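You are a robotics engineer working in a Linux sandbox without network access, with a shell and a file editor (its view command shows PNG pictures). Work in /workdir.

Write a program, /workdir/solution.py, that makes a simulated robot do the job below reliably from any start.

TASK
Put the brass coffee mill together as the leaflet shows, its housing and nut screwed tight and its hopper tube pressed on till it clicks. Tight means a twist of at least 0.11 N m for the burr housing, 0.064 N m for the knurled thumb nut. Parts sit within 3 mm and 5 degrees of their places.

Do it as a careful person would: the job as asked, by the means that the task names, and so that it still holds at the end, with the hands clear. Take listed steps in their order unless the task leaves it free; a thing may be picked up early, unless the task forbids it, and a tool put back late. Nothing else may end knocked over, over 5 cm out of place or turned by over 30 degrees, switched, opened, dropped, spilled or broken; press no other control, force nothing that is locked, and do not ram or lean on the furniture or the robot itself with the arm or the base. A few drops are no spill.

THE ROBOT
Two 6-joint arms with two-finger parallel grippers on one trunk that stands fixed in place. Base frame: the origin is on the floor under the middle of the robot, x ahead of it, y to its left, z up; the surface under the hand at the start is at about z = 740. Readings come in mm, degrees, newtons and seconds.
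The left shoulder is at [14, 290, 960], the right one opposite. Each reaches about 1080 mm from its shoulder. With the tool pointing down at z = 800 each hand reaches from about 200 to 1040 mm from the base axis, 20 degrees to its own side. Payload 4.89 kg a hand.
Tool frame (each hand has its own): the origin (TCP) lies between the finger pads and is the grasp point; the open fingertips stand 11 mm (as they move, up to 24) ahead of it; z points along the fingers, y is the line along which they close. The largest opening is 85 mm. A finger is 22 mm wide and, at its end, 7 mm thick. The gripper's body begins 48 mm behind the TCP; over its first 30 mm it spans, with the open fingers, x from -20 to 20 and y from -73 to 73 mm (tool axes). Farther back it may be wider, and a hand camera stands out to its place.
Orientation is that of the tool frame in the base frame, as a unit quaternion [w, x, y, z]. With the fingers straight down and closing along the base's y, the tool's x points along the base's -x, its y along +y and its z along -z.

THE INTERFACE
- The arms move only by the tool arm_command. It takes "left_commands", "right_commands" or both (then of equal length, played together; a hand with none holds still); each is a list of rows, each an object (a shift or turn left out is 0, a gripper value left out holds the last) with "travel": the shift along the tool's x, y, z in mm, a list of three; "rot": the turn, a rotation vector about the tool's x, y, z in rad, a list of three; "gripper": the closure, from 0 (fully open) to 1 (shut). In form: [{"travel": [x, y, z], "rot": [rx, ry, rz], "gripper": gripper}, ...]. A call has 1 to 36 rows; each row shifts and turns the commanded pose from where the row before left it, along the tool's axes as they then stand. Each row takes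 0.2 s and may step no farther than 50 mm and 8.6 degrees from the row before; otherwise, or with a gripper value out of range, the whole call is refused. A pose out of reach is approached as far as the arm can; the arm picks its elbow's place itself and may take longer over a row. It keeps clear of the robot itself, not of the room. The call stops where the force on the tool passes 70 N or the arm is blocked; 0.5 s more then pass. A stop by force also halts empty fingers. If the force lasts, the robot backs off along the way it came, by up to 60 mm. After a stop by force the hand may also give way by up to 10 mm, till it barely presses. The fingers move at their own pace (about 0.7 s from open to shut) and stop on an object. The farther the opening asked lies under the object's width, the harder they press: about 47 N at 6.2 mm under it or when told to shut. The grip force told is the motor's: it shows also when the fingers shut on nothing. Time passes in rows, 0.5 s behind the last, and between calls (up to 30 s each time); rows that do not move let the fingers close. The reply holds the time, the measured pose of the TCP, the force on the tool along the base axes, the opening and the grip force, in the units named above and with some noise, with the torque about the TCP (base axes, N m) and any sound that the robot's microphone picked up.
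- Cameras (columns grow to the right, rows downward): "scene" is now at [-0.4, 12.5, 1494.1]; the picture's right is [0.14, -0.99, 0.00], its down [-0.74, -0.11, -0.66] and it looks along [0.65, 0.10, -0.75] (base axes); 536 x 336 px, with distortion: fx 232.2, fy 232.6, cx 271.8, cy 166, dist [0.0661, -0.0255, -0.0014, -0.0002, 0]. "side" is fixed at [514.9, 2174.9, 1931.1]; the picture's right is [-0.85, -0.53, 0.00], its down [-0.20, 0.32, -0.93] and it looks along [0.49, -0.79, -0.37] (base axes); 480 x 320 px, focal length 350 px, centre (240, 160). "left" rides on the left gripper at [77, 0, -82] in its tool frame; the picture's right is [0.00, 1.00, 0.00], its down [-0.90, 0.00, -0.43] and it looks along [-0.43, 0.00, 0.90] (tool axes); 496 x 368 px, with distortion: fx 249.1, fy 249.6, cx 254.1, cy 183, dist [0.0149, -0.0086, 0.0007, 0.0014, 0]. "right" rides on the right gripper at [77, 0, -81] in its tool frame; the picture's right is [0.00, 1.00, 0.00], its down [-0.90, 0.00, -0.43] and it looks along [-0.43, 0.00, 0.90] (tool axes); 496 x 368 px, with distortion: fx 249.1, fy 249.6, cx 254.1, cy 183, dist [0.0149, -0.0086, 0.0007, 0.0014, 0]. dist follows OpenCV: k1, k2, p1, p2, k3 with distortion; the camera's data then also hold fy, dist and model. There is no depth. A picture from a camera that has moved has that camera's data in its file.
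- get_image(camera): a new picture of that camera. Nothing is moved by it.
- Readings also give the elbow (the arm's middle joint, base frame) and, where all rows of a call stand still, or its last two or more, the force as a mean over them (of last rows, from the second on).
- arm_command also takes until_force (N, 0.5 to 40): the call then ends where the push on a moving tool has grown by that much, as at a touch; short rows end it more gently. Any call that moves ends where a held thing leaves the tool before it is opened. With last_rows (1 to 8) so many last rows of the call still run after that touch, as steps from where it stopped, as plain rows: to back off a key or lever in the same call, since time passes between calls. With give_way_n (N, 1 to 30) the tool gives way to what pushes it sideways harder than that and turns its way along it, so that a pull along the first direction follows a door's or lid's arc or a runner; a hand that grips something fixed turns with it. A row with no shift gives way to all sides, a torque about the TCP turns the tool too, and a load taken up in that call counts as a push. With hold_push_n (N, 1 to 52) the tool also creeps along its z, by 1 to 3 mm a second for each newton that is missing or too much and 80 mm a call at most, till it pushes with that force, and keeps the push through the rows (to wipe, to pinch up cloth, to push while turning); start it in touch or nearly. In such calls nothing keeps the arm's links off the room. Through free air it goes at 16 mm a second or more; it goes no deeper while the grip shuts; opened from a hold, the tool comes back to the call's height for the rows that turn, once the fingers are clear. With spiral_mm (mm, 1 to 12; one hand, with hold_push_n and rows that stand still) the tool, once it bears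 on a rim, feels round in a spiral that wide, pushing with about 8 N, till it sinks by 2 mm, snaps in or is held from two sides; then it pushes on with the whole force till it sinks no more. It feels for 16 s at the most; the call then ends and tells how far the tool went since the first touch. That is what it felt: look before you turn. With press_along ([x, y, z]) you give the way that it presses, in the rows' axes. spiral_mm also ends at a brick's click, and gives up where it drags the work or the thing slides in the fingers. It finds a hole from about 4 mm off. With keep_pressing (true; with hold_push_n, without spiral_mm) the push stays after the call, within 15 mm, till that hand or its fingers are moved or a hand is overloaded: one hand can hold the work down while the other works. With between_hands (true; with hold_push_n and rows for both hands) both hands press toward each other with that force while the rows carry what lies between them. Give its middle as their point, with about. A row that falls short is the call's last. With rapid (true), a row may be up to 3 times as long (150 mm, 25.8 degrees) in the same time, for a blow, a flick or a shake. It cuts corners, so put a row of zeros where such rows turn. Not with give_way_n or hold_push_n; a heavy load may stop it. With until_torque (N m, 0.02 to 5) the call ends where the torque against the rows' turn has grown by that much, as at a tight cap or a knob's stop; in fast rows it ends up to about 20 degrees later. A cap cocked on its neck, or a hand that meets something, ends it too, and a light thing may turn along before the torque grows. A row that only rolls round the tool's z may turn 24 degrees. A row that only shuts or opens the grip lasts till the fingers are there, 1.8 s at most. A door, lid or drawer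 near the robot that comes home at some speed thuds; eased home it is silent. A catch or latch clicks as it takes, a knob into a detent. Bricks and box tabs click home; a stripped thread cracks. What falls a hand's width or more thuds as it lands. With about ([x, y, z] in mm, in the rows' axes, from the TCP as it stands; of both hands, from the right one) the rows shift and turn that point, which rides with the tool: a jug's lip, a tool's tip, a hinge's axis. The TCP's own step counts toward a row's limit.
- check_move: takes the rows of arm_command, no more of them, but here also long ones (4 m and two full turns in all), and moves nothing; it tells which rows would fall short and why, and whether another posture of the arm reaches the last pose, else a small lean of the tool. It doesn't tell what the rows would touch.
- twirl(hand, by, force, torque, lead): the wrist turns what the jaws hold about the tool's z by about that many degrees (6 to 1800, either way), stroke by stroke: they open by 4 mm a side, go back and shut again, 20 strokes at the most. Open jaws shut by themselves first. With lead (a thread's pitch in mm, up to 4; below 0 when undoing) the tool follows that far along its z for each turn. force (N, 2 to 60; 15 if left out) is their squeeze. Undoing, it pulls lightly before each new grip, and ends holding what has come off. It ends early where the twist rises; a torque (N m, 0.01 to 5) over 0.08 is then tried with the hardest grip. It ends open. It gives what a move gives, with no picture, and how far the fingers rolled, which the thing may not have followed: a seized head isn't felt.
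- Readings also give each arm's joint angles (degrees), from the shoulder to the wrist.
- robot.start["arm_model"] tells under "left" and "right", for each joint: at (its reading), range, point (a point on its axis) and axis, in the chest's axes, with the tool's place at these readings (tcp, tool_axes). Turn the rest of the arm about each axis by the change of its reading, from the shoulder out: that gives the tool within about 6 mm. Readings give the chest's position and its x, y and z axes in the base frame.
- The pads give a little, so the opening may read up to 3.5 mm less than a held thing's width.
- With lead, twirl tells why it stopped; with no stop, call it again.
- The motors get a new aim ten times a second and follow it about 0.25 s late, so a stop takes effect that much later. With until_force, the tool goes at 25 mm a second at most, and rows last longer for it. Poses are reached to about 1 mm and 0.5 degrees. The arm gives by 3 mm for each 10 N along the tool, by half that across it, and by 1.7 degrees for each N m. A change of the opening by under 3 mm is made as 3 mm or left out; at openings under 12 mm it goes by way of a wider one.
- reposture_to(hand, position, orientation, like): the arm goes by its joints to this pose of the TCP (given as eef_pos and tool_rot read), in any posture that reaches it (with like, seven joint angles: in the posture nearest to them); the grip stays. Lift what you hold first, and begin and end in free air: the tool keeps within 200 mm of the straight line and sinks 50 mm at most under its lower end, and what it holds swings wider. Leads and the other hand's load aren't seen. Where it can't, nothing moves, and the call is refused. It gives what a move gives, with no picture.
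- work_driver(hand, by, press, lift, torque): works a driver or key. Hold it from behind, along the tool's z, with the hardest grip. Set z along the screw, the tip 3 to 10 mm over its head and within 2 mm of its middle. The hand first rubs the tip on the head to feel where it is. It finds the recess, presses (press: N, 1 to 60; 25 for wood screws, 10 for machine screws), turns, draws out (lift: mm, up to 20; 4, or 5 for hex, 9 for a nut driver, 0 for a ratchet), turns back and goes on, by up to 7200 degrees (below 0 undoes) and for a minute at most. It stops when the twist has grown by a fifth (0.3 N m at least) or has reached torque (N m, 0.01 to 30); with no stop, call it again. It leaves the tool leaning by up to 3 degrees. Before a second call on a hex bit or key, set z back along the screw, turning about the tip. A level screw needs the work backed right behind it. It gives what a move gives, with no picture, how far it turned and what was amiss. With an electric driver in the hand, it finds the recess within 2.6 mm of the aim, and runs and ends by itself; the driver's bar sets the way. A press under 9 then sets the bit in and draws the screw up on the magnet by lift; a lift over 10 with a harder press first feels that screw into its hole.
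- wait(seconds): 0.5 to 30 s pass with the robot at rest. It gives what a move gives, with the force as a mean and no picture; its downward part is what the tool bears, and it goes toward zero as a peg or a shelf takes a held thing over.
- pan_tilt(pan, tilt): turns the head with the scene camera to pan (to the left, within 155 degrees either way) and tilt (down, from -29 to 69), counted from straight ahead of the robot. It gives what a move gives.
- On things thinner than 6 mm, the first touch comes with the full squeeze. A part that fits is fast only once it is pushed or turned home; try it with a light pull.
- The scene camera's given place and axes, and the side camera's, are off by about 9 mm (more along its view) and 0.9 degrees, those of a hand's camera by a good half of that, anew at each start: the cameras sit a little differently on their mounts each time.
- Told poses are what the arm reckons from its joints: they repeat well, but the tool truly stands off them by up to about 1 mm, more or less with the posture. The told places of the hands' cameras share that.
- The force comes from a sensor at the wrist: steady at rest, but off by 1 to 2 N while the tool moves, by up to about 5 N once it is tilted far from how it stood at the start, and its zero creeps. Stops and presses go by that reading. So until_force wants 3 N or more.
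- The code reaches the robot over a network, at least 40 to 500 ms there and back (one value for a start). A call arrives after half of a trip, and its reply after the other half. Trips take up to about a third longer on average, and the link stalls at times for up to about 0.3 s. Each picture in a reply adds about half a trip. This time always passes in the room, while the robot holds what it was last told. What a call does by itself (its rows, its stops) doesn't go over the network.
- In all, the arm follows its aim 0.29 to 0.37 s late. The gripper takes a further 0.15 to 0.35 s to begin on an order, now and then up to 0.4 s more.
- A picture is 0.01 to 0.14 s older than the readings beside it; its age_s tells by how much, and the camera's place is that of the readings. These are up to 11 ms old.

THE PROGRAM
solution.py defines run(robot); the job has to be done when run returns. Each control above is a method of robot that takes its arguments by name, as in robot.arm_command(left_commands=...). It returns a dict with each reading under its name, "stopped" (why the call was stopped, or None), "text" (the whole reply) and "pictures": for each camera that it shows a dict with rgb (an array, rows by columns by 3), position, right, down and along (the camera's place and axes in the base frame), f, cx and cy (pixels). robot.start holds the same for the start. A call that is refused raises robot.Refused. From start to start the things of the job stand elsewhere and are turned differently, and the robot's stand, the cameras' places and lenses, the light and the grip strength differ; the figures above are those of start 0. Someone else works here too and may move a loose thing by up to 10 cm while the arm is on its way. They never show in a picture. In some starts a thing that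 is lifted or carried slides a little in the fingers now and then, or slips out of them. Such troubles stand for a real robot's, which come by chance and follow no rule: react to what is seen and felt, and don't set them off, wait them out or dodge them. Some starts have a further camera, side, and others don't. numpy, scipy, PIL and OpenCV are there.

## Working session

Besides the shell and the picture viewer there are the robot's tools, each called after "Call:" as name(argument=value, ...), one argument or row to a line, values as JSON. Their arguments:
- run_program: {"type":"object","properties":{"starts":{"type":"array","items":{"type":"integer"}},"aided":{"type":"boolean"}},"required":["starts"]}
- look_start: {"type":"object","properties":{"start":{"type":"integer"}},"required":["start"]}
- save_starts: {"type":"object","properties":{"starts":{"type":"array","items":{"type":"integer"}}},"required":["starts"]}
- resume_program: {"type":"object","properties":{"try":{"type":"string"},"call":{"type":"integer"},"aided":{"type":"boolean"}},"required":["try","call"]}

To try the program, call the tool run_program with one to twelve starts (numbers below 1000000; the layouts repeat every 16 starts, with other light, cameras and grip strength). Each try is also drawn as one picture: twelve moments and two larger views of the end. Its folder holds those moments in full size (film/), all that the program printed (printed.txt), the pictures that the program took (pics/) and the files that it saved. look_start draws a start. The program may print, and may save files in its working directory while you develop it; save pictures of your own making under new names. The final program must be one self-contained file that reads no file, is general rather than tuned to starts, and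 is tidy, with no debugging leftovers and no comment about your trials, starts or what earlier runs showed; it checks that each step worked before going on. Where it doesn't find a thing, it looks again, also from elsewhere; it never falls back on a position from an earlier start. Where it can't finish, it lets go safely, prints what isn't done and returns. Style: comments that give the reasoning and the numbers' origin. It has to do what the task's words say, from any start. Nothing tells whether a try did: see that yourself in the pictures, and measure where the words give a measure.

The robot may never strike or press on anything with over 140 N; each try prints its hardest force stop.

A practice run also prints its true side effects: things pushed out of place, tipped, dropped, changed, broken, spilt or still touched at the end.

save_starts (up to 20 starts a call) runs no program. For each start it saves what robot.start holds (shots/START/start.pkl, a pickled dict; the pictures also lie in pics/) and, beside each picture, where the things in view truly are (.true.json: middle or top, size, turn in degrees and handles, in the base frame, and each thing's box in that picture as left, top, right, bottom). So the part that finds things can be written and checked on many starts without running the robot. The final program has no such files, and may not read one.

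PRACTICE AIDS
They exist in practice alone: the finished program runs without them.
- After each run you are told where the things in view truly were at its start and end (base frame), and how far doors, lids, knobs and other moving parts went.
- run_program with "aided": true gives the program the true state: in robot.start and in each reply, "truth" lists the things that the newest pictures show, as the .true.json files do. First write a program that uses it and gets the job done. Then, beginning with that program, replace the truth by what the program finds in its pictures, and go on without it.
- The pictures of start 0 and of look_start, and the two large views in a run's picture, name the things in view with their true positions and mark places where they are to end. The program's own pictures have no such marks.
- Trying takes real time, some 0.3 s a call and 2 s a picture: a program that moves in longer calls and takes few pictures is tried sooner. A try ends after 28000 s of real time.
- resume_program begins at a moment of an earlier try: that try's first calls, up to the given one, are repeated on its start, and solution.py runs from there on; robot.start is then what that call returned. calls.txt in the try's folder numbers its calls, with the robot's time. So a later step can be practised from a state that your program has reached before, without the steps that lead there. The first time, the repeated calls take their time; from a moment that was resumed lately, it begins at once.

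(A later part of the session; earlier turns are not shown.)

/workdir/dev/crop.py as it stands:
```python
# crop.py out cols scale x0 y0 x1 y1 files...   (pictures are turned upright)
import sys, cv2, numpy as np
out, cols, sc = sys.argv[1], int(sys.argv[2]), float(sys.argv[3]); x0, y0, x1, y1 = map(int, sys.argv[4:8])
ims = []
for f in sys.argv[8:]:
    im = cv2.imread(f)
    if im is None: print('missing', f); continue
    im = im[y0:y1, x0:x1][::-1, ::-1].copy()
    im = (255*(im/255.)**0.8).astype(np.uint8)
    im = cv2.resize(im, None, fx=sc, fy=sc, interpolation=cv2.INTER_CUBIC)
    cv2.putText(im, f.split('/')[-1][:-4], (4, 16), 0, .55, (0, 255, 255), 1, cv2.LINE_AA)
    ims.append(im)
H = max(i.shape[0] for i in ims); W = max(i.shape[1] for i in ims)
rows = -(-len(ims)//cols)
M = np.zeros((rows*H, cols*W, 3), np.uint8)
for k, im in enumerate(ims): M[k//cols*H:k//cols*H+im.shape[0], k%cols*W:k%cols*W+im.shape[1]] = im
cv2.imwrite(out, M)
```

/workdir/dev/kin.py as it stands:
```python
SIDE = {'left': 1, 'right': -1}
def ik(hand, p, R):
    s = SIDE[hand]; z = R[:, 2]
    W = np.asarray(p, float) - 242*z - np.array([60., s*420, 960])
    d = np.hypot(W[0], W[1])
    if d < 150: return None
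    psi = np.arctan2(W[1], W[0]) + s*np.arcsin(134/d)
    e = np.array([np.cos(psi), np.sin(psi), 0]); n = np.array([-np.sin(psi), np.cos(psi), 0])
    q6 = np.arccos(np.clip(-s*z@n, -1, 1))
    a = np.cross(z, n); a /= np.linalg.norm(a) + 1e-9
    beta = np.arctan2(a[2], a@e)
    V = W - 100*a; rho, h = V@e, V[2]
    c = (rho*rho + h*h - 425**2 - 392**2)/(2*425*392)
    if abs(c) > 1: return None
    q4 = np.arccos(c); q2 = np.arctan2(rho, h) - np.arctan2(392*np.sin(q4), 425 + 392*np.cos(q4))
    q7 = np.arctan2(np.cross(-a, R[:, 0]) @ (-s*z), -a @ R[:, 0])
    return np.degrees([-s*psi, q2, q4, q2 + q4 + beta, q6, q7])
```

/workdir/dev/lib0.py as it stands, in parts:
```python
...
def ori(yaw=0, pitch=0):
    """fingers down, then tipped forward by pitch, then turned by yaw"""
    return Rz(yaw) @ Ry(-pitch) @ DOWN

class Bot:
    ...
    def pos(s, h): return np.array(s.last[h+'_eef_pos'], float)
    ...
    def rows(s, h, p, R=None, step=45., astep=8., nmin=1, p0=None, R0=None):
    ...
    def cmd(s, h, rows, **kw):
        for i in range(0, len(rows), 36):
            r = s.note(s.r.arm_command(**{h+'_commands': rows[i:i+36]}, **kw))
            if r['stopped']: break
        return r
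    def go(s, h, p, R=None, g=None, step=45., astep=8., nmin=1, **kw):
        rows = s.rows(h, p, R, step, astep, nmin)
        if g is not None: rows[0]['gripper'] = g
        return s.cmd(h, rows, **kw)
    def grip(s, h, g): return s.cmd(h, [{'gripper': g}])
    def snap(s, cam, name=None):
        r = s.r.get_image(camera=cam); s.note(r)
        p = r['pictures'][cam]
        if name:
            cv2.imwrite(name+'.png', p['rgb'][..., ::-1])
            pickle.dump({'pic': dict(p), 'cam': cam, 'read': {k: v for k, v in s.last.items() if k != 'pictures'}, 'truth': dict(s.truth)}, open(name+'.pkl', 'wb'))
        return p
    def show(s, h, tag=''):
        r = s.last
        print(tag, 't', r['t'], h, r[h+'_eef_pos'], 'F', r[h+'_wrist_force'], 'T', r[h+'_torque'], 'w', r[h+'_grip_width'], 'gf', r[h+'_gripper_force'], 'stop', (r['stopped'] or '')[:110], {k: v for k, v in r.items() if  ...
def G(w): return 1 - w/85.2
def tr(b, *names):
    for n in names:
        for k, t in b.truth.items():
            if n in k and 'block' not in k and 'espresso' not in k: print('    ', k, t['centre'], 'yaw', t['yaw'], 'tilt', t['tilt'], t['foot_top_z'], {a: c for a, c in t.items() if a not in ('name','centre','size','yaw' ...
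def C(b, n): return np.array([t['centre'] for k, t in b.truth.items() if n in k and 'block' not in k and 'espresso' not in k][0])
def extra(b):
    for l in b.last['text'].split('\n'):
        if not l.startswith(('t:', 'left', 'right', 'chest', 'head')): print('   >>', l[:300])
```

Call:
resume_program(
  try="runs/010_start8",
  call=71,
  aided=true,
)

```text
start 8: the program ran to its end; ended at 182 s after 27 calls; force stops 0; side effects: none; picture: runs/011_start8/film.png
truly, at the start (base frame, mm): mill cup middle [627.0, 138.0, 762.0], turned -147.0 degrees; burr spindle middle [659.0, -31.0, 813.0], turned -117.0 degrees; ring burr middle [528.0, -56.0, 752.0], turned 120.0 degrees; domed lid middle [750.0, 133.0, 750.0], turned 141.0 degrees; mill crank middle [732.0, -210.0, 756.0], turned -124.0 degrees; burr housing middle [704.0, 406.0, 756.0], turned 176.0 degrees; hopper tube middle [601.0, 359.0, 765.0], turned -160.0 degrees; knurled thumb nut middle [821.0, 202.0, 746.0], turned 157.0 degrees; spindle block middle [659.0, -31.0, 749.0], turned -117.0 degrees
truly, at the end (base frame, mm): mill cup middle [630.0, 138.0, 762.0], turned 178.0 degrees; burr spindle middle [630.0, 138.0, 849.0], turned -129.0 degrees; ring burr middle [630.0, 139.0, 815.0], turned -170.0 degrees; domed lid middle [750.0, 133.0, 750.0], turned 141.0 degrees; mill crank middle [732.0, -210.0, 756.0], turned -124.0 degrees; burr housing middle [630.0, 138.0, 794.0], turned 129.0 degrees; hopper tube middle [601.0, 359.0, 765.0], turned -160.0 degrees; knurled thumb nut middle [821.0, 202.0, 746.0], turned 157.0 degrees; spindle block middle [659.0, -31.0, 749.0], turned -117.0 degrees; leaflet middle [971.0, 97.0, 873.0], turned -82.0 degrees
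36.9, 900.8] F [-0.6, 0.8, 8.5] T [-0.02, 0.17, 0.03] w 8.8 gf 42.9 stop  
     burr spindle [630.0, 137.0, 849.0] yaw -111.0 tilt 0 [780.0, 917.0] 
turn t 144.9 left [630.8, 136.6, 900.8] F [-0.4, 1.5, 8.5] T [-0.1, -0.07, 0.01] w 8.8 gf 43.2 stop  
     burr spindle [630.0, 137.0, 849.0] yaw -130.0 tilt 1 [780.0, 917.0] 
     mill cup [630.0, 137.0, 762.0] yaw 178.0 tilt 0 [740.0, 785.0] 
relax t 146.6 left [630.3, 137.2, 900.8] F [0.5, 0.3, -0.2] T [-0.04, 0.08, 0.02] w 8.8 gf 42.3 stop  
side t 148.3 left [628.0, 138.1, 900.9] F [1.4, 0.5, -0.1] T [-0.18, -0.08, 0.0] w 8.8 gf 42.8 stop  
     burr spindle [628.0, 138.0, 849.0] yaw -129.0 tilt 1 [780.0, 917.0] 
     mill cup [630.0, 137.0, 762.0] yaw 178.0 tilt 0 [740.0, 785.0] 
side back t 150.0 left [629.9, 137.4, 900.8] F [-0.9, 1.9, -0.2] T [-0.16, 0.13, 0.01] w 8.8 gf 42.8 stop  
     burr spindle [630.0, 137.0, 849.0] yaw -129.0 tilt 0 [780.0, 917.0] 
     mill cup [630.0, 137.0, 762.0] yaw 178.0 tilt 0 [740.0, 785.0] 
     burr spindle [630.0, 137.0, 849.0] yaw -129.0 tilt 0 [781.0, 917.0] 
     mill cup [630.0, 137.0, 762.0] yaw 178.0 tilt 0 [740.0, 785.0] 
grip t 162.9 right [523.9, -53.4, 765.4] F [-0.5, 0.9, 3.2] T [-0.14, 0.05, -0.09] w 39.5 gf 42.7 stop  
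     ring burr [528.0, -57.0, 752.0] yaw 119.0 tilt 0 [740.0, 764.0] 
     ring burr [527.0, -58.0, 956.0] yaw 119.0 tilt 0 [944.0, 968.0] 
     ring burr [630.0, 137.0, 950.0] yaw -170.0 tilt 0 [937.0, 962.0] 
     burr spindle [630.0, 137.0, 849.0] yaw -129.0 tilt 0 [781.0, 917.0] 
down t 174.1 right [624.5, 133.5, 847.5] F [-1.2, 0.9, -1.5] T [-0.06, -0.18, -0.12] w 39.5 gf 42.7 stop  
     ring burr [628.0, 136.0, 834.0] yaw -171.0 tilt 0 [821.0, 846.0] 
     burr spindle [630.0, 137.0, 849.0] yaw -129.0 tilt 0 [781.0, 917.0] 
down t 177.7 right [625.3, 133.4, 836.3] F [-1.3, 0.8, 0.4] T [-0.08, -0.19, -0.17] w 39.5 gf 42.8 stop stopped in row 11 (right hand): the force on the tool changed by as much as was asked; the commanded pose now  
     ring burr [629.0, 136.0, 823.0] yaw -171.0 tilt 0 [810.0, 835.0] 
     burr spindle [630.0, 137.0, 849.0] yaw -129.0 tilt 0 [781.0, 917.0] 
     ring burr [630.0, 139.0, 815.0] yaw -170.0 tilt 12 [797.0, 832.0] 
     burr spindle [630.0, 138.0, 849.0] yaw -129.0 tilt 0 [781.0, 917.0] 
     ring burr [630.0, 139.0, 815.0] yaw -170.0 tilt 12 [797.0, 832.0] 
     burr spindle [630.0, 138.0, 849.0] yaw -129.0 tilt 0 [781.0, 917.0] 
     mill cup [630.0, 138.0, 762.0] yaw 178.0 tilt 0 [740.0, 785.0]
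```

```bash
cd /workdir; R=$(ls -d runs/* | tail -1); cut -c1-150 $R/printed.txt | head -32; python3 dev/crop.py pics/m.png 4 1.5 124 40 384 368 $R/{sp_in,ring_open,ring_held,ring_above,ring_low,ring_touch,ring_in}.png
```

```text
press t 139.2 left [630.3, 137.0, 900.8] F [0.4, 0.8, 2.0] T [-0.09, 0.1, 0.04] w 8.8 gf 42.8 stop  
     burr spindle [630.0, 137.0, 849.0] yaw -111.0 tilt 0 [781.0, 917.0] 
press t 140.9 left [630.4, 137.0, 900.8] F [-0.4, 1.0, 6.3] T [-0.05, 0.15, 0.04] w 8.8 gf 42.1 stop  
     burr spindle [630.0, 137.0, 849.0] yaw -111.0 tilt 0 [781.0, 917.0] 
press t 142.7 left [630.6, 136.9, 900.8] F [-0.6, 0.8, 8.5] T [-0.02, 0.17, 0.03] w 8.8 gf 42.9 stop  
     burr spindle [630.0, 137.0, 849.0] yaw -111.0 tilt 0 [780.0, 917.0] 
turn t 144.9 left [630.8, 136.6, 900.8] F [-0.4, 1.5, 8.5] T [-0.1, -0.07, 0.01] w 8.8 gf 43.2 stop  
     burr spindle [630.0, 137.0, 849.0] yaw -130.0 tilt 1 [780.0, 917.0] 
     mill cup [630.0, 137.0, 762.0] yaw 178.0 tilt 0 [740.0, 785.0] 
relax t 146.6 left [630.3, 137.2, 900.8] F [0.5, 0.3, -0.2] T [-0.04, 0.08, 0.02] w 8.8 gf 42.3 stop  
side t 148.3 left [628.0, 138.1, 900.9] F [1.4, 0.5, -0.1] T [-0.18, -0.08, 0.0] w 8.8 gf 42.8 stop  
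     burr spindle [628.0, 138.0, 849.0] yaw -129.0 tilt 1 [780.0, 917.0] 
     mill cup [630.0, 137.0, 762.0] yaw 178.0 tilt 0 [740.0, 785.0] 
side back t 150.0 left [629.9, 137.4, 900.8] F [-0.9, 1.9, -0.2] T [-0.16, 0.13, 0.01] w 8.8 gf 42.8 stop  
     burr spindle [630.0, 137.0, 849.0] yaw -129.0 tilt 0 [780.0, 917.0] 
     mill cup [630.0, 137.0, 762.0] yaw 178.0 tilt 0 [740.0, 785.0] 
     burr spindle [630.0, 137.0, 849.0] yaw -129.0 tilt 0 [781.0, 917.0] 
     mill cup [630.0, 137.0, 762.0] yaw 178.0 tilt 0 [740.0, 785.0] 
grip t 162.9 right [523.9, -53.4, 765.4] F [-0.5, 0.9, 3.2] T [-0.14, 0.05, -0.09] w 39.5 gf 42.7 stop  
     ring burr [528.0, -57.0, 752.0] yaw 119.0 tilt 0 [740.0, 764.0] 
     ring burr [527.0, -58.0, 956.0] yaw 119.0 tilt 0 [944.0, 968.0] 
     ring burr [630.0, 137.0, 950.0] yaw -170.0 tilt 0 [937.0, 962.0] 
     burr spindle [630.0, 137.0, 849.0] yaw -129.0 tilt 0 [781.0, 917.0] 
down t 174.1 right [624.5, 133.5, 847.5] F [-1.2, 0.9, -1.5] T [-0.06, -0.18, -0.12] w 39.5 gf 42.7 stop  
     ring burr [628.0, 136.0, 834.0] yaw -171.0 tilt 0 [821.0, 846.0] 
     burr spindle [630.0, 137.0, 849.0] yaw -129.0 tilt 0 [781.0, 917.0] 
down t 177.7 right [625.3, 133.4, 836.3] F [-1.3, 0.8, 0.4] T [-0.08, -0.19, -0.17] w 39.5 gf 42.8 stop stopped in row 11 (right hand): the force on t
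     ring burr [629.0, 136.0, 823.0] yaw -171.0 tilt 0 [810.0, 835.0] 
     burr spindle [630.0, 137.0, 849.0] yaw -129.0 tilt 0 [781.0, 917.0] 
     ring burr [630.0, 139.0, 815.0] yaw -170.0 tilt 12 [797.0, 832.0] 
     burr spindle [630.0, 138.0, 849.0] yaw -129.0 tilt 0 [781.0, 917.0] 
     ring burr [630.0, 139.0, 815.0] yaw -170.0 tilt 12 [797.0, 832.0] 
```

View /workdir/pics/m.png

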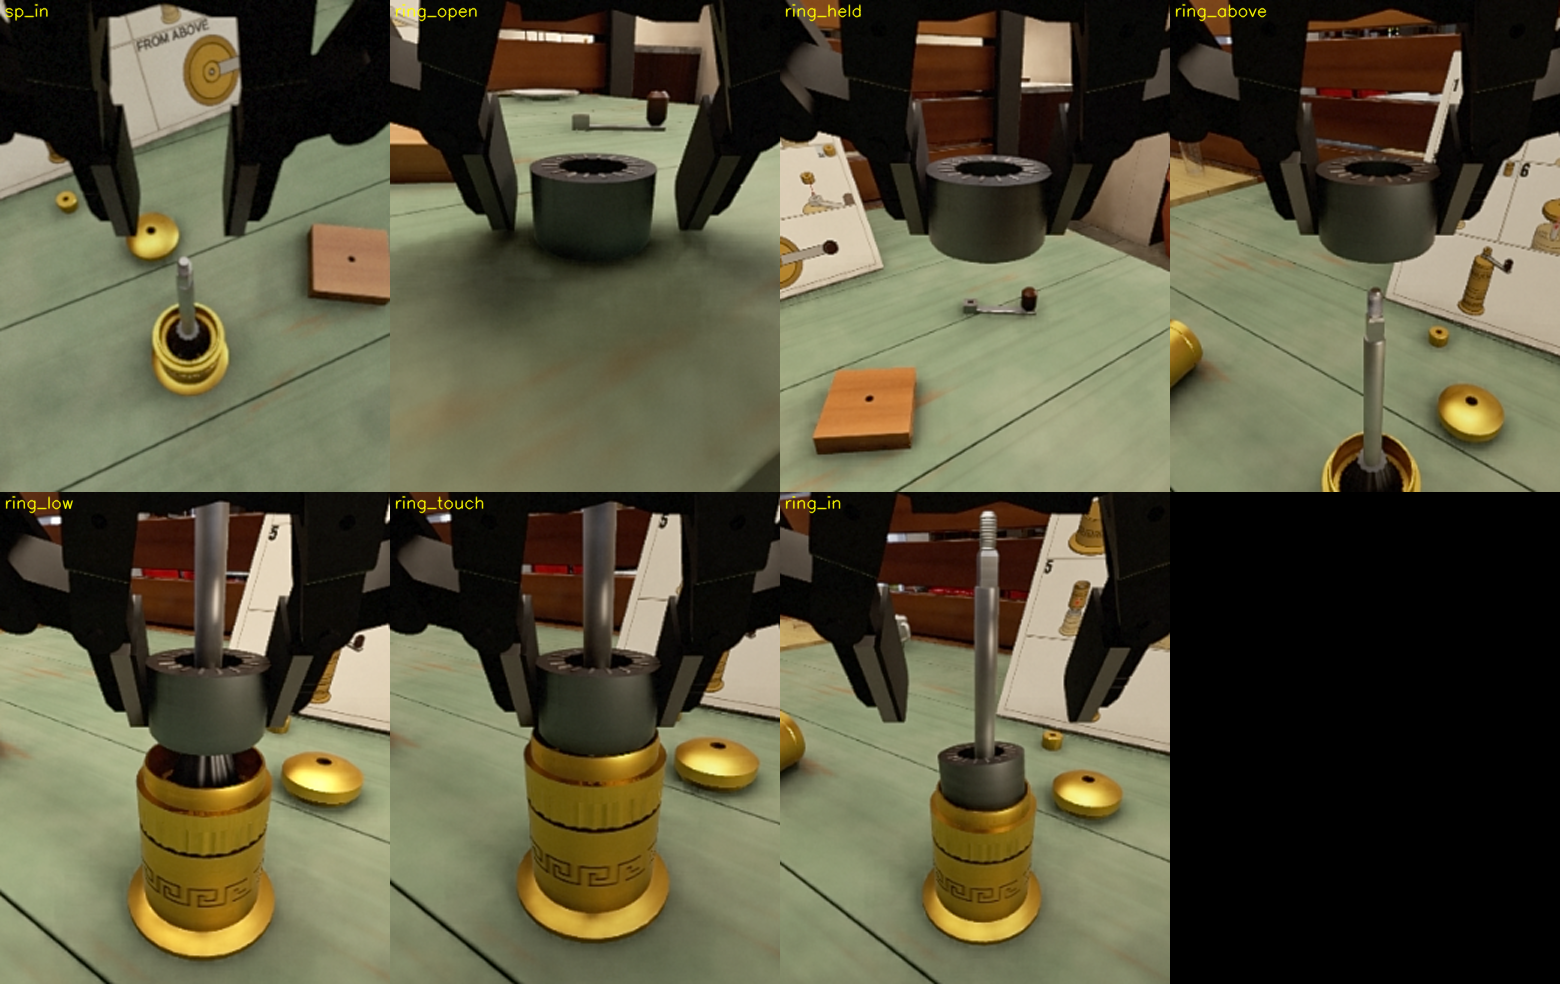

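```bash
cd /workdir
tail -10 runs/011*/calls.txt
cat > dev/e5.py <<'EOF'
def run(robot):
    b = Bot(robot); h = 'right'
    c = C(b, 'housing'); t = C(b, 'ring'); print(c, t)
    p = b.pos(h); d = c - t; d[2] = 0
    b.go(h, p + d + [0,0,-3]); tr(b, 'ring', 'cup')
    b.go(h, b.pos(h) + [0,0,-30], step=1.5, until_force=5); b.show(h, 'down');  tr(b, 'ring', 'spindle', 'cup'); b.snap(h, 'ring_touch')
    b.grip(h, G(56)); tr(b, 'ring', 'spindle'); extra(b)
    b.cmd(h, [{'travel': [0,0,-25]}]*2); b.snap(h, 'ring_in'); tr(b, 'ring', 'spindle', 'cup')
    b.cmd(h, [{'travel': [0,0,-40]}]*3); b.go(h, [500, -300, 1050], ori(0))
    h = 'left'; t = C(b, 'tube'); print(b.truth['hopper tube'])
    R = ori(20, 0); b.go(h, [t[0]+30, t[1]+10, 900], R, g=G(70)); b.snap(h, 'tube_top')
EOF
cat dev/lib0.py dev/kin.py dev/e5.py > solution.py
```

```text
89 165.1 s get_image
90 167.9 s arm_command
91 168.2 s get_image
92 174.1 s arm_command
93 174.4 s get_image
94 177.7 s arm_command
95 178.0 s get_image
96 179.6 s arm_command
97 180.9 s arm_command
98 181.2 s get_image
```

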